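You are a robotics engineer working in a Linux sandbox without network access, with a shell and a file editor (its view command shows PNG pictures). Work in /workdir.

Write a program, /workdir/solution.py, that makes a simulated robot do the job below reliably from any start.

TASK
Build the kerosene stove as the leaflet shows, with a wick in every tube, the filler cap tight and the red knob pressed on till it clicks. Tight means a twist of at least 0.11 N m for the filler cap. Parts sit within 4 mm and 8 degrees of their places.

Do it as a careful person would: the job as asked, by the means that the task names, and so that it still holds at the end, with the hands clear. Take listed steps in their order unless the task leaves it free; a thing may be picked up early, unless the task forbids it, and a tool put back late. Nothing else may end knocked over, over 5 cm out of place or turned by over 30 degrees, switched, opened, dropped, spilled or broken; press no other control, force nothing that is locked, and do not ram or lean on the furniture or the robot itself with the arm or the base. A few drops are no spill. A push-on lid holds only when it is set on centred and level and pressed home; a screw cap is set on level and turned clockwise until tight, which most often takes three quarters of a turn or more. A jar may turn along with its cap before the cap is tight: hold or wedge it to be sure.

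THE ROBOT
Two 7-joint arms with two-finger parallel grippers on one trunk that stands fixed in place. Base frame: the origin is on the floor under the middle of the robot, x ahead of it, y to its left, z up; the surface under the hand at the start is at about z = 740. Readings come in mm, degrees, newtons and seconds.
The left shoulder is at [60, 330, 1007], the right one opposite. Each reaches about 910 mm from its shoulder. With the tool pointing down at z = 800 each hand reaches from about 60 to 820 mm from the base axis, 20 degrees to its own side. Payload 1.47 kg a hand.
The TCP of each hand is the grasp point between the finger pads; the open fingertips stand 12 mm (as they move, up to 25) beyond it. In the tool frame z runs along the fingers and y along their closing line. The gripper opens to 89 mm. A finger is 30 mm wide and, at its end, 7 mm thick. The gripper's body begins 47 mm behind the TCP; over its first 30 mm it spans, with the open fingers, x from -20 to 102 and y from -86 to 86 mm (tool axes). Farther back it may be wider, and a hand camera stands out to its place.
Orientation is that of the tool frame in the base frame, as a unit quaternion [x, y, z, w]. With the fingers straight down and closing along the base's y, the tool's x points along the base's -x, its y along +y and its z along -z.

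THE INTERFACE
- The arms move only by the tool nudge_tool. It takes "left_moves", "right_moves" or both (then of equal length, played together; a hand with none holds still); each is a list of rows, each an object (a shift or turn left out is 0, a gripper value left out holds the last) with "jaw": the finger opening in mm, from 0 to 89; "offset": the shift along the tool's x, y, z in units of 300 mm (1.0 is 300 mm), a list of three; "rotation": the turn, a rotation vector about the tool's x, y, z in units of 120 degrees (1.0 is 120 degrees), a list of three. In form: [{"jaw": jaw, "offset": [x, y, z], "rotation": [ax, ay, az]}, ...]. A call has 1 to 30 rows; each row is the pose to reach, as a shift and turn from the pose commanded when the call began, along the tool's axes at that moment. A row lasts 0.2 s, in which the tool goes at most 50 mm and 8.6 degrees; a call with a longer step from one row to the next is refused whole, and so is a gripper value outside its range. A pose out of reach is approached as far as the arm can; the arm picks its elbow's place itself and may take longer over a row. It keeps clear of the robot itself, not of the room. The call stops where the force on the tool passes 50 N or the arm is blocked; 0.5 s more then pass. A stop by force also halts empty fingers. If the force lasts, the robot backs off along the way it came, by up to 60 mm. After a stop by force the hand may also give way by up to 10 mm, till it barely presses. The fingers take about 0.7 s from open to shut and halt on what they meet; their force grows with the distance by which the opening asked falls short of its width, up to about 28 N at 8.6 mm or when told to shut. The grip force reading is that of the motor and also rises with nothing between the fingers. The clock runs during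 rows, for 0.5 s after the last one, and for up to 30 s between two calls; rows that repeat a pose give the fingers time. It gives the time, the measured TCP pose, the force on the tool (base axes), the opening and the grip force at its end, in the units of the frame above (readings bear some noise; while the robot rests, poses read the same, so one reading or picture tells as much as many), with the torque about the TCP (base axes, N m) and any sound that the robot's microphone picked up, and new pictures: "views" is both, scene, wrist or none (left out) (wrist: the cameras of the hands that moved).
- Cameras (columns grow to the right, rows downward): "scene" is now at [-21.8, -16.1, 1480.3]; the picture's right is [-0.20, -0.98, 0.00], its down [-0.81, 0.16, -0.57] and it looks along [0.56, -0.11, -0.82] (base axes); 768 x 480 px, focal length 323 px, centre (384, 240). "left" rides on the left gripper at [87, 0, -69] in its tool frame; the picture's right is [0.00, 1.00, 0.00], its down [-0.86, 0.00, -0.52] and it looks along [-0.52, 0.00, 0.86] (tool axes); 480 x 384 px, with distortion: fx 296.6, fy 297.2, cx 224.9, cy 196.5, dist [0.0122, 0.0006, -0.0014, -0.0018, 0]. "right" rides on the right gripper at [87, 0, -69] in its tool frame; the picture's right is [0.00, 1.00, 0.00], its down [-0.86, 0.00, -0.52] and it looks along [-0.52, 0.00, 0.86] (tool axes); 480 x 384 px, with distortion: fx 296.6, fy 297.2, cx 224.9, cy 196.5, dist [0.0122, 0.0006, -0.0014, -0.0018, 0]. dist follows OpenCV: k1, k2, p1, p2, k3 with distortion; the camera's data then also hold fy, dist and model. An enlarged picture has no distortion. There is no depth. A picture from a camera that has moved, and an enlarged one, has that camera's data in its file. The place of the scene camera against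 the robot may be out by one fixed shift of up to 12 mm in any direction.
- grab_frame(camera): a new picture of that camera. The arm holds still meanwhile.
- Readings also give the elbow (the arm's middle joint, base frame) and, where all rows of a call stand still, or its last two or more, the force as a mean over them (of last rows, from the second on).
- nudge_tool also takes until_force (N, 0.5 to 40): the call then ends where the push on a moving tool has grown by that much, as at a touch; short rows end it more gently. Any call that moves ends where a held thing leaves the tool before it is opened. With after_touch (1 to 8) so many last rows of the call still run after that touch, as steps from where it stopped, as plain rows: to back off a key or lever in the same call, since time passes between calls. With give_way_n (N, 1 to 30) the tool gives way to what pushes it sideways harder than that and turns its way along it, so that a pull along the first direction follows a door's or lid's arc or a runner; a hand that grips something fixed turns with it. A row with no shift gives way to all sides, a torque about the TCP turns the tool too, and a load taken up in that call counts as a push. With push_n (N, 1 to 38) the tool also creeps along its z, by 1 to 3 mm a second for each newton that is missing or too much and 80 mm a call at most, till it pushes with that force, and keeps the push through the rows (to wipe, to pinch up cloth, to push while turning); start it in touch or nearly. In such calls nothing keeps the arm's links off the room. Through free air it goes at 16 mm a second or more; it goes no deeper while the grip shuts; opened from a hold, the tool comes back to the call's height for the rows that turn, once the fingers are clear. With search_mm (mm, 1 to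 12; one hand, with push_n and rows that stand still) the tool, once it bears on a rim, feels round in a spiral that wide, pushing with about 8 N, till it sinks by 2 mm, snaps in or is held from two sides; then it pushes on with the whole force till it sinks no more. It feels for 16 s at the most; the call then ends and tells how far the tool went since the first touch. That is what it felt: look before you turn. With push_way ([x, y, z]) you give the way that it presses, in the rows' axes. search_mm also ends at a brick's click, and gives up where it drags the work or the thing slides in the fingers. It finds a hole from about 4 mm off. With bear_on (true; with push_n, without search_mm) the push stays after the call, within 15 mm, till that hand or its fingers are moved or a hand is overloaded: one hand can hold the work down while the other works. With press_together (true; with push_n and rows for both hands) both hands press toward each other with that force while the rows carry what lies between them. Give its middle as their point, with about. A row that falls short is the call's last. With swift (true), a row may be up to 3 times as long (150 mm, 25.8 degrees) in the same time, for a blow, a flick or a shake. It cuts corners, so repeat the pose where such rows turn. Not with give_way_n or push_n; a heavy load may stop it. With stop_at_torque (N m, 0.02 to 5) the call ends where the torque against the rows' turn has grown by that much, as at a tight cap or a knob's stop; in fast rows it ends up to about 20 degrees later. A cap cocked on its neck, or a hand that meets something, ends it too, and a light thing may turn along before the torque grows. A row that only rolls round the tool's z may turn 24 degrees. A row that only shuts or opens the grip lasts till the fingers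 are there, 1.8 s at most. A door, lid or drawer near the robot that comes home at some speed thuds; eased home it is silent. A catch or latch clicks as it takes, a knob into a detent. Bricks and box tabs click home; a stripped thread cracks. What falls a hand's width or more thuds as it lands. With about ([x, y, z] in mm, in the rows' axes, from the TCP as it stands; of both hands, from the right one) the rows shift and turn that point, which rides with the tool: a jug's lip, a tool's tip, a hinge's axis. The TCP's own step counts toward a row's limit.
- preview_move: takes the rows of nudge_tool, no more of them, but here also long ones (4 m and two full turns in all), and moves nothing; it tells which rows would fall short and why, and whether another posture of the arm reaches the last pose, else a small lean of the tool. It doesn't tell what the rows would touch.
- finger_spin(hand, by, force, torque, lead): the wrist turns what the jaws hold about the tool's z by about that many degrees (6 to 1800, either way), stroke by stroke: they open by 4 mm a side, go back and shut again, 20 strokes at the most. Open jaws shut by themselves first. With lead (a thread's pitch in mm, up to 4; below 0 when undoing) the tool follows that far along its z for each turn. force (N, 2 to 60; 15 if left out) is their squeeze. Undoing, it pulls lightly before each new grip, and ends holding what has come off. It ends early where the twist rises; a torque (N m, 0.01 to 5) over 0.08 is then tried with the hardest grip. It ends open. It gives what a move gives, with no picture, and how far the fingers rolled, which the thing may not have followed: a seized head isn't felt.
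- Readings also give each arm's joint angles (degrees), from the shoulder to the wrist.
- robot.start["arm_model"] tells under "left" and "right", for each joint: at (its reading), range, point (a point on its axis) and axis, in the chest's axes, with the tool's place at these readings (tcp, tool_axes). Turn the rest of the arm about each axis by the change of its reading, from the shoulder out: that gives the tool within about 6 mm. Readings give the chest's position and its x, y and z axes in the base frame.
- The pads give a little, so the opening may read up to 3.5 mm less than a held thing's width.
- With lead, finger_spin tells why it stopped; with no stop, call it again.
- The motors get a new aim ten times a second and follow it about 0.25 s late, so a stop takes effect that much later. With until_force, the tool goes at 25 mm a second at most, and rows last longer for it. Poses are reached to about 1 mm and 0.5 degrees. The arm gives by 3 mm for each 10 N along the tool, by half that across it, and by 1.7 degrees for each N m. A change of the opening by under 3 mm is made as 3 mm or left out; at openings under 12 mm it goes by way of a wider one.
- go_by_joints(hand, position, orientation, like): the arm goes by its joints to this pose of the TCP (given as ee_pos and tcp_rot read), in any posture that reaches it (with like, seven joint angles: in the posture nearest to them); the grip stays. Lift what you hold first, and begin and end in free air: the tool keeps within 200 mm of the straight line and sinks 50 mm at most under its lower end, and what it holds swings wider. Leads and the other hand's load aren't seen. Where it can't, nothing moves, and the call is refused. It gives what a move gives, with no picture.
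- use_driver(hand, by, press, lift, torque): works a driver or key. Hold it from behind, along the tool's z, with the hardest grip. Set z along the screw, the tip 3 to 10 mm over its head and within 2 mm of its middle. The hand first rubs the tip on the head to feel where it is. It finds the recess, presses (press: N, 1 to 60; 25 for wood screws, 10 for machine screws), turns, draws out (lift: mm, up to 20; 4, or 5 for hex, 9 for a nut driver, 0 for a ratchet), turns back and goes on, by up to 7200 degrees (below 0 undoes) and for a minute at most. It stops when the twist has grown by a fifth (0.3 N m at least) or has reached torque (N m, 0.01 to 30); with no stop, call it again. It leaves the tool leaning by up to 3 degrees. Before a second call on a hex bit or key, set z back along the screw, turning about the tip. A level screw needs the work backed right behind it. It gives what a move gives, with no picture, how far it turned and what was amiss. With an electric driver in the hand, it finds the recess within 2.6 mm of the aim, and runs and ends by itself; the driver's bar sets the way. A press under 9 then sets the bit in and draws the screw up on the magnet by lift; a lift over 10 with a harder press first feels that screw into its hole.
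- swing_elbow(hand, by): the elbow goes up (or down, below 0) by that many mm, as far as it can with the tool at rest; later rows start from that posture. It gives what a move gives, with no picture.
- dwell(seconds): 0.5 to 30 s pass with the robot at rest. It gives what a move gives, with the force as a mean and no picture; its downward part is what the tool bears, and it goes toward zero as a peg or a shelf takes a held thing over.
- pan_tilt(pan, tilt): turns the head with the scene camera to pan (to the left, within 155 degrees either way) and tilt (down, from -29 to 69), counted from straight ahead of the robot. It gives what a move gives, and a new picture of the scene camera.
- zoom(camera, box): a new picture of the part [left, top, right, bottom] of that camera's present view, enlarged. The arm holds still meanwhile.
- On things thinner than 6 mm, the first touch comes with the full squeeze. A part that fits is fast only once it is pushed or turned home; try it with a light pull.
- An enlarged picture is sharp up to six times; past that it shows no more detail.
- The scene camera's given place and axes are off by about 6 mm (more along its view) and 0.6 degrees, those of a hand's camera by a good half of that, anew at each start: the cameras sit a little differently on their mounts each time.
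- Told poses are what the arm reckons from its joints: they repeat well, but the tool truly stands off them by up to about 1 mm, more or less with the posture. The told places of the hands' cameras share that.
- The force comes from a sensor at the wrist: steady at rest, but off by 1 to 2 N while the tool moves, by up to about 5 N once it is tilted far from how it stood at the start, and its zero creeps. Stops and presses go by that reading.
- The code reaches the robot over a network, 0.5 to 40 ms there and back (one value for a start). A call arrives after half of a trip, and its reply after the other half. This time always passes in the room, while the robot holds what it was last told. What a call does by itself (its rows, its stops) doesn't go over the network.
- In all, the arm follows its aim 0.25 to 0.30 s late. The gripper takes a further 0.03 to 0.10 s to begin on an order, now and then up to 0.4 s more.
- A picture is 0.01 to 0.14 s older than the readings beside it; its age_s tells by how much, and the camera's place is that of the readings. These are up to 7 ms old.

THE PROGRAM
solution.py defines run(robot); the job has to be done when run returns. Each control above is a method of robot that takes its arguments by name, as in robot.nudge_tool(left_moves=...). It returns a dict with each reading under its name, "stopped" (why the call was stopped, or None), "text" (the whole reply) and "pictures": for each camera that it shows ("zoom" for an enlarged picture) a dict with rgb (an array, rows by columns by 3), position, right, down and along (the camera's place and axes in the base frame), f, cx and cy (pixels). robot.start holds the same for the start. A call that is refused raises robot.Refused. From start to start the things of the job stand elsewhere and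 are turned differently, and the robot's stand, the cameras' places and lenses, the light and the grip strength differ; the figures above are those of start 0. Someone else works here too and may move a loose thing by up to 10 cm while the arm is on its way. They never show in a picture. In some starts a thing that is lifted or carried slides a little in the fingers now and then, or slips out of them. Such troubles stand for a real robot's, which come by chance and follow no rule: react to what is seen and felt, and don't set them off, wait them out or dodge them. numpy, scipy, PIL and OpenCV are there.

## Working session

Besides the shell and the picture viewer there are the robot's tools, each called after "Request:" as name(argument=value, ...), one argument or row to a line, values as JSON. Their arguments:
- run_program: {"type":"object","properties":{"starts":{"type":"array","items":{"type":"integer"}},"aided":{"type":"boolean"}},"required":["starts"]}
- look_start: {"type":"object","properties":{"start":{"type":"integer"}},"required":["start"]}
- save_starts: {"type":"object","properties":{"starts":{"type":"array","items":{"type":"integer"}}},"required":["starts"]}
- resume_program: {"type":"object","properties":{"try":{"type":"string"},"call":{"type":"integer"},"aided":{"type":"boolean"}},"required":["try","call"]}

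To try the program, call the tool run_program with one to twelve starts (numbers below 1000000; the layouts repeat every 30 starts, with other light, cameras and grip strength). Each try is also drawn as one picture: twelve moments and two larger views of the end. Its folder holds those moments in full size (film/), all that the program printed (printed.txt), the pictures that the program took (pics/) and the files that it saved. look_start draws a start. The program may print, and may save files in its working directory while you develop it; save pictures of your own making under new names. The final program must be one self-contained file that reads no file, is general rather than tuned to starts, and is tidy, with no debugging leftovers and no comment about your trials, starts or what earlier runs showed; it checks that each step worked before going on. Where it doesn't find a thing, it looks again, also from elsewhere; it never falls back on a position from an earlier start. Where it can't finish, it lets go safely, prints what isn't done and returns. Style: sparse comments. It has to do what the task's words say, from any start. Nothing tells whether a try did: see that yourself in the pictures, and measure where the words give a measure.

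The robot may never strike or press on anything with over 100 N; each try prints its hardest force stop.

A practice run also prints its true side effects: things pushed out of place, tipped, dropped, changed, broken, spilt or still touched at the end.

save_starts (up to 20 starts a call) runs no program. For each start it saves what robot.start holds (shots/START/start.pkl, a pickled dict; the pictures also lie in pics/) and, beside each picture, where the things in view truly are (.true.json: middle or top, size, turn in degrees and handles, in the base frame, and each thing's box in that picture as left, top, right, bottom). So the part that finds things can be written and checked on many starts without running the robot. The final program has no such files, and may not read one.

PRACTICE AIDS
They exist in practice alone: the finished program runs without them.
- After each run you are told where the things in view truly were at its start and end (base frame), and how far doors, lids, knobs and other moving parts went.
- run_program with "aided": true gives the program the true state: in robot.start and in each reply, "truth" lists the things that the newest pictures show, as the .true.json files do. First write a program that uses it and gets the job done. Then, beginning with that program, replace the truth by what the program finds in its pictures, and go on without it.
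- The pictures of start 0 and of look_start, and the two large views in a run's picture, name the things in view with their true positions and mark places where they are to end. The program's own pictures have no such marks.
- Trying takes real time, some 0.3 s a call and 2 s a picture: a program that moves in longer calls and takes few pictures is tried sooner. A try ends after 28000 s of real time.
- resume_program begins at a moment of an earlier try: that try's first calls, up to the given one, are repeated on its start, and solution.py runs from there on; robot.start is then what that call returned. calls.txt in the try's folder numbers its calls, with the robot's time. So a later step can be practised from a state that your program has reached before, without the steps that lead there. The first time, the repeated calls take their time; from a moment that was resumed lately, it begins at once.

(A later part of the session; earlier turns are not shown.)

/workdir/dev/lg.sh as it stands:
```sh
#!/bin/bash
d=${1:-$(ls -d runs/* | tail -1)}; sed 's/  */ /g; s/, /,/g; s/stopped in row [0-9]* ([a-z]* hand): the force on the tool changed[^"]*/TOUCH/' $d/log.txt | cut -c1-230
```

Request:
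run_program(
  starts=[60],
)

```text
start 60: the program ran to its end; ended at 862 s after 492 calls; force stops 0; side effects: none; picture: runs/012_start60/film.png
truly, at the start (base frame, mm): stove tank middle [442.0, -39.0, 790.0], turned 176.0 degrees; wick middle [304.0, 354.0, 776.0], turned -91.0 degrees; wick middle [303.0, 314.0, 776.0], turned -91.0 degrees; wick middle [302.0, 274.0, 776.0], turned -91.0 degrees; wick middle [301.0, 235.0, 776.0], turned -91.0 degrees; wick middle [300.0, 195.0, 776.0], turned -91.0 degrees; wick middle [346.0, 353.0, 776.0], turned -91.0 degrees; wick middle [345.0, 313.0, 776.0], turned -91.0 degrees; wick middle [344.0, 273.0, 776.0], turned -91.0 degrees; wick middle [343.0, 233.0, 776.0], turned -91.0 degrees; wick middle [342.0, 193.0, 776.0], turned -91.0 degrees; inner sleeve middle [347.0, -324.0, 791.0], turned 99.0 degrees; outer sleeve middle [325.0, -488.0, 796.0], turned 131.0 degrees; heat shield middle [594.0, -417.0, 806.0], turned -13.0 degrees; flame spreader middle [481.0, -259.0, 762.0], turned 93.0 degrees; stove leg middle [318.0, -239.0, 818.0], turned -87.0 degrees
truly, at the end (base frame, mm): stove tank middle [443.0, -39.0, 790.0], turned 175.0 degrees; wick middle [400.0, -49.0, 838.0], turned -150.0 degrees; wick middle [414.0, -73.0, 838.0], turned -145.0 degrees; wick middle [439.0, -83.0, 838.0], turned -126.0 degrees; wick middle [466.0, -77.0, 838.0], turned -116.0 degrees; wick middle [484.0, -55.0, 838.0], turned -101.0 degrees; wick middle [402.0, -22.0, 838.0], turned -141.0 degrees; wick middle [420.0, -2.0, 838.0], turned -131.0 degrees; wick middle [446.0, 5.0, 838.0], turned -121.0 degrees; wick middle [472.0, -5.0, 838.0], turned -106.0 degrees; wick middle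 [486.0, -28.0, 838.0], turned -106.0 degrees; inner sleeve middle [443.0, -39.0, 853.0], turned 135.0 degrees; outer sleeve middle [443.0, -40.0, 853.0], turned -162.0 degrees; heat shield middle [443.0, -39.0, 852.0], turned 34.0 degrees; flame spreader middle [444.0, -40.0, 901.0], turned 119.0 degrees; stove leg middle [365.0, 15.0, 864.0], turned -58.0 degrees
the tank is not where it was
```

View /workdir/runs/012_start60/film.png

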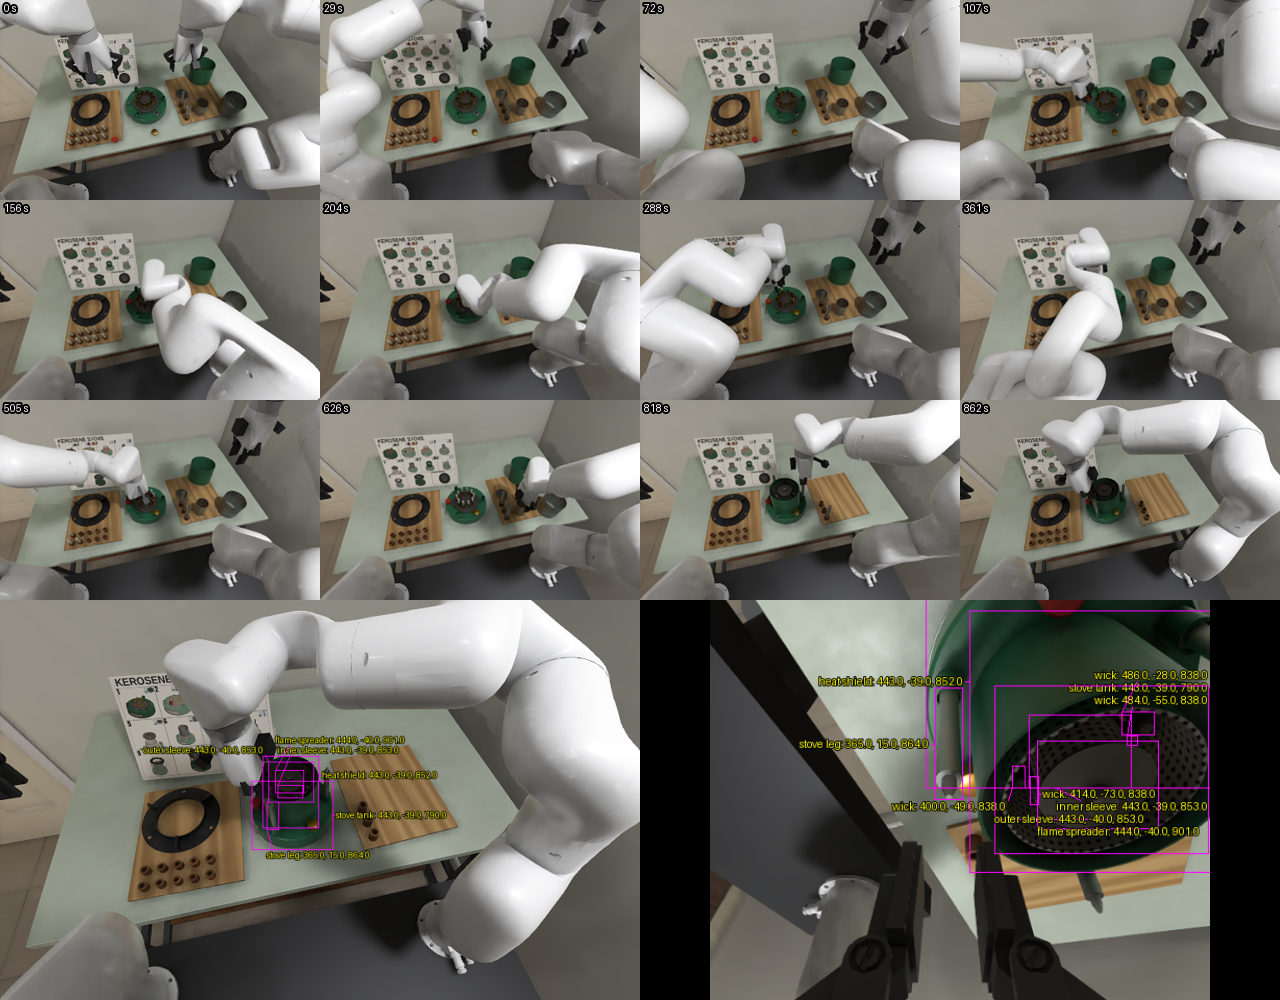

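```bash
cd /workdir; dev/lg.sh | grep -v '^ play\|preview' | cut -c1-170 | head -90; grep -i click runs/012*/log.txt | cut -c1-250; ls runs/012*/pics | wc -l
```

```text
 untwist t 6.7 l [330.3,370.1,1149.9] y-90 l0 F [-0.3,0.0,0.1] Tz 0.0 w 88.7 q [-9,-36,0,118,0,97,81] 
 untwist t 13.5 r [330.2,-370.0,1150.4] y90 l0 F [-0.1,0.0,-0.1] Tz 0.0 w 88.7 q [-10,-36,0,118,0,97,80] 
tank [(0.81,0.72)]
leaflet [(array([660.53,183.04]),-6,0.7),(array([660.23,182.99]),-6,0.7),(array([660.36,183.04]),-6,0.7)]
 travel left at 1150 back 0 to [ 538.98 316.44 1097.51]
 travel left at 1098 back 0 to [ 483.64 20.66 1075.61]
 travel left at 1076 back 0 to [ 497.27 -103.1 1075.61]
 travel left at 1076 back 0 to [ 376.31 -73.58 1075.61]
 travel left at 1098 back 0 to [ 398.79 154.01 1097.51]
 travel left at 1150 back 0 to [ 330. 370. 1150.]
 travel right at 1150 back 0 to [ 522.63 -427.37 1096.14]
 travel right at 1096 back 0 to [ 475.06 -116.6 1074.23]
 travel right at 1074 back 0 to [ 503.92 4.41 1074.23]
 settle [-0.39 -0.19 2.03] [-0.09 -0.4 0.05]
 travel right at 1074 back 0 to [ 380.33 -9.86 1074.23]
 travel right at 1096 back 0 to [ 422.43 -237.77 1096.14]
 travel right at 1150 back 0 to [ 330. -370. 1150.]
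 settle [0.8 0. 1.5] [ 0.08 -0.24 0.16]
calibrated [443.29 -39.03 740. ] 85.61528133512333 0.7872634184113056 0.734041144466249 [array([ 1.39,-0.91,-1.13]),array([-1.93,-2.18,1.51]),array([-3.26,3.21,-1.13])]
heat shield [(0.51,0.8)]
pot ring [(0.92,0.68)]
outer sleeve [(0.49,0.55),(0.31,0.12)]
inner sleeve [(0.5,0.44),(0.5,0.37),(0.35,0.19),(0.35,0.38),(0.32,0.13)]
flame spreader [(0.9,0.65)]
leg [(0.75,0.61),(0.74,0.66),(0.73,0.61)]
wick [(0.67,0.7),(0.66,0.71),(0.66,0.65),(0.66,0.63),(0.65,0.63),(0.64,0.67),(0.61,0.58),(0.6,0.55),(0.59,0.52),(0.59,0.57),(0.39,0.34),(0.38,0.71),(0.37,0.52),(0.37,0.0)
red knob [(0.92,0.73)]
filler cap [(0.81,0.81)]
 heat shield [ 590.73 -414.31 746.96] lean 6.7
 pot ring [493.45 274.97 746.27] lean 0.4
 outer sleeve [ 329.66 -483.19 747.27] lean 6.3
 inner sleeve [ 348.72 -324.32 747.86] lean 0.2
 flame spreader [ 484.7 -259.19 746.68] lean 0.3
 leg [ 409.04 -234.44 748.75] lean 0.0
 leg [ 319.2 -239.31 748.72] lean 0.0
 leg [ 364.2 -236.56 748.73] lean 0.0
 wick [301.66 194.2 748.66] lean 0.0
 wick [343.37 192.3 748.64] lean 0.0
 wick [344.19 233.34 749.04] lean 0.0
 wick [303.37 273.91 749.06] lean 0.0
 wick [345.39 273.15 749.06] lean 0.0
 wick [302.58 234.11 748.87] lean 0.0
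 wick [346.96 352.92 749.38] lean 0.0
 wick [345.98 313.01 749.48] lean 0.0
 wick [304.49 313.97 749.43] lean 0.0
 wick [305.09 353.84 749.55] lean 0.0
 red knob [277.72 149.03 747.36] lean 1.8
 filler cap [280.42 -53.21 742.21] lean 1.3
==== red knob t 75 cpu 18
plan red knob cost 0.1 left lean 0 wind 260 261 open 44 level 6
 elbow 45 t 89.0 l [329.8,370.1,1150.1] y-90 l0 F [-0.2,0.0,0.0] Tz 0.0 w 88.7 q [-31,-38,13,118,8,98,70] 
 travel left at 1150 back 0 to [277.51 146.93 814.5 ]
 settle [-0.8 -1.7 -0.48] [ 0.12 -0.05 0.12]
 fit1 refit q 0.55 [('l',130,0.75),('s',63,0.17)] at [276.15 149. 748.54] d [-1.57 -0.04 1.18] rot [-1.8 0.2 0.3] lean 0.1 sd [0.42 0.42 0.31 0.18 0.18]
deliver cost 0.0 rise 0.0 spin 280
 travel left at 881 back 0 to [450.48 54.7 861.17]
 fit2 tank q 0.70 [('l',410,0.71)] at [442.76 -37.86 740.25] d [-0.53 1.17 0.25] rot [-0. -0. -0.2] lean 0.0 sd [0.34 0.45 0.23 0. 0. ]
 fit3 tank q 0.73 [('s',1256,0.74)] at [443.08 -38.38 739.68] d [ 0.32 -0.53 -0.32] rot [-0. -0. 0.2] lean 0.0 sd [0.55 0.93 0.6 0. 0. ]
 fit4 held q 0.51 [('l',73,0.51),('s',40,0.53)] at [450.69 55.11 830.95] d [-0.37 0.49 0.32] rot [-0.8 0.7 0. ] lean 1.0 sd [0.31 0.14 0.29 0.51 0.56]
lowered to 8.6 blocked True
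 fit5 tank q 0.70 [('l',402,0.71)] at [442.9 -37.74 740.25] d [0.14 0.12 0.25] rot [ 0. -0. 0.] lean 0.0 sd [0.34 0.46 0.23 0. 0. ]
 fit6 tank q 0.73 [('s',1252,0.73)] at [443.08 -38.26 739.58] d [ 0.18 -0.52 -0.42] rot [-0. -0. 0.2] lean 0.0 sd [0.55 0.93 0.6 0. 0. ]
 fit7 held q 0.54 [('l',71,0.56),('s',39,0.49)] at [450. 55.88 831.05] d [-0.27 -0.08 -0.2 ] rot [-0.3 0.2 0. ] lean 0.6 sd [0.31 0.14 0.29 0.51 0.53]
lowered to 0.7 blocked True
 fit8 tank q 0.65 [('l',466,0.66)] at [442.91 -37.62 740.88] d [0. 0.13 0.88] rot [ 0. -0. -0.1] lean 0.0 sd [0.32 0.45 0.23 0. 0. ]
 fit9 tank q 0.71 [('s',1288,0.72)] at [443.09 -38.8 740.18] d [ 0.19 -1.18 0.18] rot [0. 0. 0.1] lean 0.0 sd [0.53 0.93 0.61 0. 0. ]
 fit10 seated q 0.67 [('l',71,0.67),('s',68,0.68)] at [450.86 56.01 804.53] d [ 0.38 -0.07 -0.47] rot [ 0.4 -0.2 0. ] lean 0.4 sd [0.31 0.3 0.37 0.67 0.57]
==== filler cap t 132 cpu 22
plan filler cap cost 2.0 right lean 0 wind 98 95 open 46 level 4
 travel left at 1150 back 0 to [ 330. 370. 1150.]
 travel right at 1150 back 0 to [279.06 -53.23 803.77]
 settle [-0.83 1.72 0.54] [ 0.02 0.04 -0.34]
 fit11 refit q 0.81 [('r',165,0.83),('s',59,0.76)] at [281.36 -53.99 741.6 ] d [ 0.94 -0.78 -0.61] rot [ 0. 1.3 -0. ] lean 0.1 sd [0.38 0.4 0.27 0.16 0.16]
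deliver cost 0.0 rise 0.0 spin 265
 travel right at 874 back 0 to [357.98 -77.9 854.07]
 fit12 tank q 0.79 [('r',612,0.79)] at [443.82 -39.03 739.95] d [ 0.91 -1.42 -0.05] rot [-0. 0. 0.1] lean 0.0 sd [0.17 0.23 0.16 0. 0. ]
 fit13 tank q 0.62 [('s',553,0.63)] at [442.34 -38.79 740.99] d [-1.49 0.24 0.99] rot [-0. -0. -0.2] lean 0.0 sd [0.96 1.16 0.99 0. 0. ]
 fit14 held q 0.46 [('r',93,0.71),('s',47,-0.0)] at [357.85 -76.29 826.41] d [-0.06 1.32 0.88] rot [ 0.3 0.1 -0. ] lean 0.6 sd [0.37 0.14 0.35 0.47 0.47]
 fit15 tank q 0.77 [('r',602,0.78)] at [443.84 -39.03 739.76] d [ 0.02 0.01 -0.24] rot [-0. 0. -0.] lean 0.0 sd [0.17 0.24 0.16 0. 0. ]
 fit16 tank q 0.61 [('s',560,0.62)] at [442.35 -38.96 741.14] d [-1.49 0.07 1.14] rot [ 0. -0. -0.1] lean 0.0 sd [0.96 1.17 0.98 0. 0. ]
 fit17 held q 0.47 [('r',91,0.72),('s',46,0.02)] at [358.62 -78.7 825.37] d [-0.06 0.2 0.07] rot [ 0. 0.2 -0. ] lean 0.1 sd [0.3 0.13 0.29 0.47 0.46]
lowered to 1.6 blocked True
stroke right 11.999966920306633 250.9809237443344 150
 travel right at 1150 back 0 to [ 330. -370. 1150.]
 travel right at 1150 back 0 to [360.28 -82.98 878.77]
 twist 0.169
 twist 0.171
 twist 0.142
 twist 0.172
 twist 0.112
316
```

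```bash
cd /workdir; dev/lg.sh > /tmp/l.txt; awk '/fit7 held/,/fit8 tank/' /tmp/l.txt | cut -c1-200 | sed 's/ q \[[^]]*\]//'; awk '/fit4 held/,/fit5 tank/' /tmp/l.txt | cut -c1-200| sed 's/ q \[[^]]*\]//'; awk '/^stroke/,/==== wick/' /tmp/l.txt | cut -c1-160 | sed 's/ q \[[^]]*\]//' | tail -52
```

```text
 fit7 held q 0.54 [('l',71,0.56),('s',39,0.49)] at [450. 55.88 831.05] d [-0.27 -0.08 -0.2 ] rot [-0.3 0.2 0. ] lean 0.6 sd [0.31 0.14 0.29 0.51 0.53]
 play5 t 116.5 l [450.2,55.2,861.0] y-135 l2 F [-0.4,0.3,-0.1] Tz 0.0 w 27.5 
 play5 t 118.0 l [450.2,54.7,850.0] y-135 l2 F [-0.4,0.0,0.1] Tz 0.0 w 27.5 
 play9 t 120.4 l [450.4,54.6,841.9] y-134 l2 F [-0.1,0.1,0.3] Tz 0.0 w 27.5 
 play5 t 121.9 l [450.3,54.7,835.7] y-135 l2 F [-0.6,0.2,0.5] Tz 0.01 w 27.5 ["TOUCH"]
lowered to 0.7 blocked True
 play2 t 122.9 l [450.4,54.6,835.5] y-135 l1 F [-1.8,1.3,4.7] Tz 0.0 w 27.5 
 play2 t 123.8 l [450.6,54.5,835.3] y-135 l2 F [-3.4,2.7,9.5] Tz 0.0 w 27.5 
 play2 t 124.8 l [450.6,54.5,835.4] y-135 l2 F [-5.4,4.5,14.7] Tz 0.0 w 27.5 
 play2 t 125.8 l [450.2,55.0,834.3] y-135 l2 F [-6.8,5.7,17.8] Tz -0.02 w 27.5 ['heard: snap']
 play2 t 126.8 l [450.4,55.1,834.2] y-134 l2 F [-8.2,7.3,22.3] Tz 0.02 w 27.5 
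 play2 t 127.7 l [450.4,55.0,834.2] y-134 l2 F [-10.2,8.9,28.1] Tz 0.02 w 27.5 
 play2 t 128.7 l [450.4,55.0,834.2] y-134 l2 F [-0.9,-0.1,0.7] Tz 0.01 w 27.5 
 play3 t 130.4 l [450.4,55.0,834.2] y-134 l2 F [-0.3,-0.1,0.5] Tz 0.0 w 34.4 
 play7 t 132.4 l [450.3,54.5,874.7] y-134 l2 F [-0.5,0.1,0.3] Tz 0.0 w 34.4 
 fit8 tank q 0.65 [('l',466,0.66)] at [442.91 -37.62 740.88] d [0. 0.13 0.88] rot [ 0. -0. -0.1] lean 0.0 sd [0.32 0.45 0.23 0. 0. ]
 fit4 held q 0.51 [('l',73,0.51),('s',40,0.53)] at [450.69 55.11 830.95] d [-0.37 0.49 0.32] rot [-0.8 0.7 0. ] lean 1.0 sd [0.31 0.14 0.29 0.51 0.56]
 play5 t 108.8 l [450.5,54.6,860.7] y-134 l1 F [-0.2,0.3,0.0] Tz 0.0 w 27.5 
 play5 t 110.4 l [450.6,54.7,849.1] y-134 l1 F [-0.4,0.5,0.0] Tz 0.0 w 27.5 
 play9 t 112.5 l [450.8,54.8,843.4] y-134 l1 F [-0.3,0.3,0.0] Tz 0.0 w 27.5 ["TOUCH"]
lowered to 8.6 blocked True
 play6 t 114.2 l [450.3,55.2,861.1] y-135 l1 F [0.0,0.2,0.2] Tz 0.0 w 27.5 
 fit5 tank q 0.70 [('l',402,0.71)] at [442.9 -37.74 740.25] d [0.14 0.12 0.25] rot [ 0. -0. 0.] lean 0.0 sd [0.34 0.46 0.23 0. 0. ]
stroke right 11.999966920306633 250.9809237443344 150
 play3 t 166.7 r [358.9,-80.6,839.7] y140 l1 F [0.0,0.3,0.2] Tz 0.01 w 37.3 
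 play7 t 168.7 r [359.0,-80.2,876.0] y140 l1 F [0.1,-0.3,0.4] Tz 0.01 w 37.3 
 travel right at 1150 back 0 to [ 330. -370. 1150.]
 play21 t 173.5 r [330.9,-369.9,1149.7] y90 l0 F [0.0,0.5,0.0] Tz 0.0 w 37.3 
 travel right at 1150 back 0 to [360.28 -82.98 878.77]
 play23 t 178.9 r [355.7,-129.8,1150.1] y-100 l10 F [0.0,0.0,-0.1] Tz 0.0 w 40.0 
 play16 t 182.7 r [360.2,-82.5,878.9] y-70 l12 F [0.1,0.1,0.3] Tz 0.01 w 40.0 
 play5 t 184.2 r [360.2,-82.8,834.0] y-70 l12 F [-0.1,0.3,0.1] Tz 0.02 w 40.0 
 play3 t 185.6 r [359.1,-83.0,834.0] y-70 l12 F [-2.4,-1.5,1.2] Tz 0.0 w 30.4 
 play21 t 190.8 r [355.9,-77.9,832.3] y141 l12 F [-3.4,-4.5,7.0] Tz 0.01 w 30.4 
 play3 t 192.6 r [355.9,-77.9,832.3] y141 l12 F [0.0,-0.1,0.0] Tz 0.0 w 39.6 
 play24 t 197.9 r [359.9,-82.7,833.4] y-70 l12 F [0.0,-0.2,0.1] Tz 0.0 w 39.6 
 play3 t 199.3 r [359.1,-82.8,833.6] y-69 l12 F [-2.4,-0.6,0.2] Tz 0.0 w 30.8 
 play21 t 204.5 r [356.3,-78.0,832.3] y140 l12 F [-3.7,-3.1,8.9] Tz 0.01 w 30.8 
 play3 t 206.3 r [356.2,-78.1,832.3] y140 l12 F [-0.2,0.2,-0.2] Tz 0.01 w 40.0 
 play24 t 211.6 r [360.7,-82.9,833.3] y-69 l12 F [0.0,-0.2,0.7] Tz 0.0 w 40.0 
 play3 t 213.0 r [359.6,-83.3,832.9] y-69 l12 F [-2.8,-1.0,1.2] Tz 0.02 w 30.8 
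 play21 t 218.2 r [355.9,-77.5,831.4] y141 l12 F [-1.8,-3.4,4.1] Tz 0.02 w 30.8 
 play3 t 219.9 r [355.9,-77.6,831.4] y141 l12 F [0.1,-0.2,0.0] Tz 0.01 w 40.0 
 play24 t 225.3 r [360.7,-83.0,834.1] y-69 l12 F [0.2,0.0,0.4] Tz 0.02 w 40.0 
 play3 t 226.9 r [359.8,-83.2,834.0] y-69 l12 F [-2.5,-0.6,0.4] Tz 0.03 w 30.4 
 play21 t 231.7 r [356.0,-77.4,832.4] y140 l12 F [-3.9,-4.5,7.0] Tz 0.02 w 30.4 
 play3 t 233.4 r [355.9,-77.5,832.4] y140 l12 F [-0.1,-0.3,0.0] Tz 0.01 w 39.6 
 play24 t 238.8 r [360.5,-83.3,834.1] y-69 l12 F [-0.1,-0.1,0.1] Tz 0.01 w 39.6 
 play3 t 240.2 r [359.7,-83.0,834.0] y-69 l12 F [-1.9,-0.8,0.6] Tz 0.02 w 30.1 
 play21 t 244.4 r [355.2,-79.7,832.9] y-178 l12 F [0.6,0.6,0.1] Tz -0.13 w 30.4 ['stopped in row 17 (right hand): the torque grew by 
 play3 t 245.8 r [355.1,-79.7,832.9] y-179 l12 F [-0.3,0.3,0.1] Tz 0.18 w 30.4 
 twist 0.169
 play3 t 247.0 r [355.1,-79.6,832.9] y180 l12 F [0.0,-0.1,0.2] Tz 0.18 w 30.4 
 twist 0.171
 play3 t 248.2 r [355.1,-79.5,832.9] y178 l12 F [-0.6,-0.5,0.3] Tz 0.15 w 30.4 
 twist 0.142
 play3 t 249.3 r [355.1,-79.4,832.9] y177 l12 F [-0.6,-0.3,0.0] Tz 0.18 w 30.4 
 twist 0.172
 play3 t 250.5 r [355.1,-79.3,832.9] y175 l12 F [-0.2,-0.3,0.1] Tz 0.12 w 30.4 
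 twist 0.112
 play3 t 251.7 r [355.1,-79.3,832.8] y174 l12 F [-0.2,-0.6,0.0] Tz 0.18 w 30.4 
 twist 0.173
 play3 t 252.8 r [355.2,-79.2,832.8] y172 l12 F [-0.1,-0.3,0.4] Tz 0.14 w 30.1 
 twist 0.132
 play3 t 254.0 r [355.2,-79.2,832.6] y171 l12 F [0.2,-0.3,0.3] Tz 0.23 w 30.1 
 twist 0.222
 play3 t 255.3 r [355.2,-79.1,832.6] y170 l12 F [0.3,-0.1,0.4] Tz 0.02 w 40.0 
 play7 t 257.3 r [355.2,-79.0,877.5] y170 l12 F [-0.2,0.0,0.1] Tz 0.01 w 40.0 
 fit18 tank q 0.64 [('r',509,0.65)] at [444.25 -38.31 739.94] d [ 0.41 0.72 -0.06] rot [-0. 0. 0.1] lean 0.0 sd [0.23 0.3 0.23 0. 0. ]
 fit19 tank q 0.60 [('s',430,0.61)] at [441.56 -38.78 742.02] d [-2.69 -0.47 2.02] rot [ 0. -0. -0.4] lean 0.0 sd [0.98 1.13 0.87 0. 0. ]
 fit20 seated q 0.75 [('r',101,0.76),('s',66,0.73)] at [360.11 -79.1 803.34] d [ 0.69 -0.29 1.34] rot [-0. 0.7 -0. ] lean 0.7 sd [0.25 0.17 0.4 0.52 0.55]
==== wick t 257 cpu 27
```

```bash
cd /workdir; grep -n 'lowered\|====\|^plan\|held\|seated' /tmp/l.txt | cut -d: -f2- | sed 's/ sd .*//; s/ at \[[^]]*\]//' | cut -c1-150 | tail -n +14 | awk '/==== wick/{n++} n<3||n>8' 
```

```text
==== wick t 257 cpu 27
plan wick cost 0.1 left lean 0 wind 266 265 open 26 level 36
 fit24 held q 0.63 [('l',93,0.6),('s',39,0.69)] d [1.95 2.65 0.53] rot [ 2.4 -3.2 -0. ] lean 3.9
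 fit27 held q 0.62 [('l',91,0.58),('s',40,0.7)] d [ 0.37 0.01 -0.14] rot [-1.8 2.1 -0. ] lean 3.0
 fit30 held q 0.62 [('l',95,0.6),('s',39,0.68)] d [-0.79 -0.53 -0.26] rot [-0.1 0.5 -0. ] lean 0.6
lowered to 0.4 blocked False
 fit33 seated q 0.60 [('l',52,0.48),('s',51,0.72)] d [ 0.14 -0.05 -1.26] rot [ 0. -0.3 0. ] lean 0.3
==== wick t 300 cpu 32
plan wick cost 0.5 left lean 0 wind 299 298 open 26 level 36
 fit37 held q 0.57 [('l',79,0.61)] d [-0.29 1.79 0.97] rot [-1.8 0.9 -0. ] lean 2.0
lowered to 1.1 blocked True
 fit40 seated q 0.44 [('l',59,0.47)] d [0.71 0.1 3.39] rot [-0.1 -0.3 0. ] lean 0.3
==== wick t 540 cpu 60
plan wick cost 0.7 left lean 0 wind 85 91 open 26 level 36
 fit86 held q 0.66 [('l',70,0.73),('s',54,0.56)] d [0.67 1.15 1.32] rot [ 2.7 -1.9 0. ] lean 3.2
 fit89 held q 0.68 [('l',72,0.73),('s',69,0.63)] d [ 0.14 -0.06 -0.2 ] rot [-0.3 0.2 0. ] lean 0.3
lowered to 1.4 blocked True
 fit92 seated q 0.69 [('l',52,0.75),('s',50,0.64)] d [-0.17 -0.87 -0.71] rot [ 0.2 -0.3 0. ] lean 0.4
==== wick t 574 cpu 65
plan wick cost 11.0 left lean 12 wind 64 63 open 26 level 36
 fit96 held q 0.66 [('l',69,0.67),('s',60,0.65)] d [1.02 0.73 0.11] rot [ 0.9 -1.4 0. ] lean 1.5
lowered to 15.3 blocked False
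 fit99 seated q 0.85 [('l',56,0.84),('s',55,0.85)] d [-0.77 0.42 -0.39] rot [ 0.1 -0.7 0. ] lean 0.7
==== inner sleeve t 606 cpu 70
plan inner sleeve cost 0.0 right lean 0 wind 99 98 open 79 level 60
 fit103 held q 0.55 [('r',287,0.55),('s',190,0.55)] d [ 0.24 0.88 -0.5 ] rot [ 0.2 0. -0. ] lean 0.4
lowered to -0.9 blocked False
 fit106 seated q 0.55 [('r',252,0.55),('s',236,0.56)] d [ 0.16 -0.31 -0.84] rot [-0. 0.1 -0. ] lean 0.1
==== flame spreader t 648 cpu 74
plan flame spreader cost 0.1 right lean 0 wind 101 99 open 34 level 13
 fit110 held q 0.62 [('r',106,0.61),('s',81,0.62)] d [ 0.46 0.67 -3.28] rot [ 1. -0.5 -0. ] lean 1.1
 fit113 held q 0.62 [('r',106,0.59),('s',79,0.66)] d [ 0.2 -0.07 0.06] rot [ 0.2 -0.1 0. ] lean 0.5
lowered to -1.3 blocked False
 fit116 seated q 0.64 [('r',117,0.66),('s',119,0.62)] d [ 0.18 -0.17 -1.38] rot [ 0. 0.2 -0. ] lean 0.2
==== outer sleeve t 684 cpu 77
plan outer sleeve cost 8.2 right lean 0 wind 162 162 open 20 level 82
 fit120 held q 0.67 [('r',225,0.69),('s',241,0.65)] d [ 0.57 1.37 -0.79] rot [-0.1 -0.2 0. ] lean 0.2
 fit123 held q 0.70 [('r',220,0.73),('s',255,0.67)] d [-0.19 0.27 0.04] rot [0. 0. 0.] lean 0.1
lowered to -0.8 blocked False
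 fit126 seated q 0.63 [('r',236,0.64)] d [-0.05 -0.32 -0.44] rot [-0.2 0.2 -0. ] lean 0.3
==== heat shield t 726 cpu 82
plan heat shield cost 20.6 right lean 12 wind 182 180 open 20 level 101
 fit130 held q 0.82 [('r',254,0.84),('s',221,0.8)] d [ 0.44 1.8 -0.22] rot [0.2 0. 0. ] lean 0.4
 fit133 held q 0.86 [('r',208,0.87),('s',157,0.85)] d [-0.04 0.2 -0.68] rot [0.1 0.1 0. ] lean 0.1
lowered to -0.9 blocked False
 fit136 seated q 0.87 [('r',181,0.85),('s',140,0.89)] d [ 0.07 -0.11 -0.79] rot [-0.1 0. -0. ] lean 0.1
==== leg t 765 cpu 88
plan leg cost 1.7 right lean 0 wind 175 170 open 30 level 103
 fit140 held q 0.81 [('r',177,0.87),('s',76,0.67)] d [0.86 0.47 1.82] rot [-0.4 0.1 0. ] lean 0.5
lowered to 1.2 blocked True
 fit143 seated q 0.87 [('r',130,0.92),('s',68,0.79)] d [ 1.26 0.21 -0.16] rot [ 0. -0.3 0. ] lean 0.3
==== leg t 797 cpu 91
plan leg cost 2.3 right lean 0 wind 53 58 open 30 level 103
 fit147 held q 0.83 [('r',174,0.85),('s',101,0.79)] d [ 0.35 -1.38 1.44] rot [-0. 0.4 0. ] lean 0.1
lowered to 0.8 blocked True
 fit150 seated q 0.88 [('r',134,0.91),('s',149,0.86)] d [ 0.03 0.04 -0.51] rot [0. 0. 0.] lean 0.0
==== leg t 829 cpu 95
plan leg cost 3.5 right lean 0 wind 281 277 open 30 level 103
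plan leg cost 7.4 right lean 12 wind 271 278 open 30 level 103
plan leg cost 13.0 right lean 12 wind 201 197 open 30 level 103
 fit154 held q 0.68 [('r',157,0.65),('s',111,0.73)] d [ 0.37 -0.1 -0.93] rot [ 0.3 -0.3 -0. ] lean 0.5
lowered to 13.7 blocked False
```

```bash
cd /workdir; tail -12 /tmp/l.txt | cut -c1-200; grep -c 'untwist' /tmp/l.txt; grep -c 'travel.*330\. ' /tmp/l.txt; awk '/==== wick/{n++} n==3' /tmp/l.txt | grep 'play\|elbow\|untw' | sed 's/ F .* w / w /' | cut -c1-150
```

```text
 play21 t 850.5 r [367.7,15.8,969.5] y-109 l12 F [0.5,0.7,-1.4] Tz 0.0 w 14.0 q [26,8,25,105,-7,78,-16] 
 fit152 tank q 0.52 [('r',122,0.54)] at [443.21 -38.48 739.85] d [-0.9 1.43 -0.15] rot [-0. -0. 0.3] lean 0.0 sd [0.62 0.56 0.77 0. 0. ]
 fit153 tank q 0.61 [('s',222,0.63)] at [440.7 -38.11 742.4 ] d [-2.51 0.37 2.4 ] rot [-0. -0. -0.5] lean 0.0 sd [1.08 1.24 0.96 0. 0. ]
 fit154 held q 0.68 [('r',157,0.65),('s',111,0.73)] at [367.34 13.06 838.66] d [ 0.37 -0.1 -0.93] rot [ 0.3 -0.3 -0. ] lean 0.5 sd [0.36 0.15 0.26 0.11 0.14]
 play5 t 852.8 r [367.3,17.2,970.4] y-109 l12 F [0.4,0.4,-1.5] Tz 0.01 w 14.0 q [26,9,25,104,-7,79,-16] 
 play5 t 854.4 r [367.1,18.0,959.3] y-109 l13 F [0.2,0.4,-1.6] Tz 0.01 w 14.0 q [26,9,25,105,-7,77,-15] 
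 play9 t 856.7 r [367.1,17.5,952.0] y-109 l13 F [0.2,0.7,-1.2] Tz 0.02 w 14.0 q [26,10,25,106,-8,76,-15] 
 play6 t 858.5 r [367.0,17.5,939.5] y-109 l13 F [0.2,0.4,-1.6] Tz 0.02 w 14.0 q [26,10,25,108,-8,74,-15] 
lowered to 13.7 blocked False
 play3 t 859.9 r [367.0,17.5,939.6] y-109 l13 F [0.0,0.5,-1.0] Tz 0.02 w 20.9 q [26,10,25,108,-8,74,-15] 
 play8 t 862.0 r [367.2,17.7,998.0] y-109 l13 F [0.4,0.6,-1.3] Tz 0.0 w 20.9 q [26,8,25,101,-7,83,-16] 
 fit155 tank q 0.35 [('r',193,0.35)] at [442.37 -39.67 739.25] d [-0.84 -1.19 -0.75] rot [-0. -0. -0.5] lean 0.0 sd [0.62 0.45 0.72 0. 0. ]
2
12
 play23 t 342.9 l [329.3,369.4,1150.0] y-90 l0 w 16.7 q [-58,-44,26,117,19,102,56] 
 play17 t 347.0 l [343.8,233.6,848.3] y-60 l0 w 25.6 q [-56,-71,71,154,65,81,88] 
 play3 t 348.5 l [341.8,234.8,847.5] y-60 l0 w 25.6 q [-55,-71,71,155,65,80,88] 
 play10 t 351.1 l [342.3,234.8,809.2] y-60 l0 w 25.6 q [-56,-71,79,156,73,76,87] 
 play3 t 352.4 l [342.3,234.8,809.2] y-60 l0 w 10.1 q [-56,-71,79,156,73,76,87] 
 play5 t 354.0 l [341.7,235.2,849.2] y-60 l0 w 10.1 q [-55,-71,70,154,65,81,88] 
 play18 t 359.0 l [471.5,-4.7,915.6] y-75 l0 w 10.1 q [-77,-65,85,102,64,89,104] 
 play5 t 361.2 l [470.6,-5.7,915.7] y-74 l2 w 10.1 q [-76,-65,84,102,63,89,105] 
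 play5 t 362.8 l [471.1,-6.2,904.3] y-74 l2 w 10.1 q [-76,-66,85,102,64,87,105] 
 play9 t 365.2 l [470.8,-5.8,895.7] y-74 l2 w 10.1 q [-76,-67,86,103,65,87,105] 
 play11 t 367.9 l [471.1,-5.6,871.3] y-74 l2 w 10.1 q [-76,-68,88,105,67,84,104] 
 play3 t 369.3 l [470.8,-5.9,869.3] y-74 l2 w 16.7 q [-76,-68,89,105,67,84,104] 
 play7 t 371.3 l [470.8,-5.5,911.5] y-74 l2 w 16.7 q [-76,-66,85,102,64,88,105] 
```

```bash
cd /workdir; cat > dev/fm.py <<'EOF'
import sys,cv2,numpy as np,glob,os
# usage: fm.py cols scale run fitnumbers...   (or run:number)
cols,s,run=int(sys.argv[1]),float(sys.argv[2]),sys.argv[3]
ims=[]
for n in sys.argv[4:]:
    r=run
    if ':' in n: r,n=n.split(':')
    d=sorted(glob.glob(f'/workdir/runs/{r}*')+glob.glob(f'/workdir/runs/*_start{r}'))[-1]
    f=glob.glob(f'{d}/fit{int(n):03d}_*.jpg')[0]
    im=cv2.resize(cv2.imread(f),None,fx=s,fy=s,interpolation=cv2.INTER_AREA)
    cv2.putText(im,r+' '+os.path.basename(f)[:-4],(3,12),0,.45,(0,255,255),1); ims.append(im)
H=max(i.shape[0] for i in ims);W=max(i.shape[1] for i in ims)
M=np.zeros(((len(ims)+cols-1)//cols*H,cols*W,3),np.uint8)
for k,i in enumerate(ims): M[k//cols*H:k//cols*H+i.shape[0],k%cols*W:k%cols*W+i.shape[1]]=i
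cv2.imwrite('/workdir/view/a.png',M)
EOF
python3 dev/fm.py 2 0.85 012 24 27 40 155 4 120
```

```text
(no output)
```

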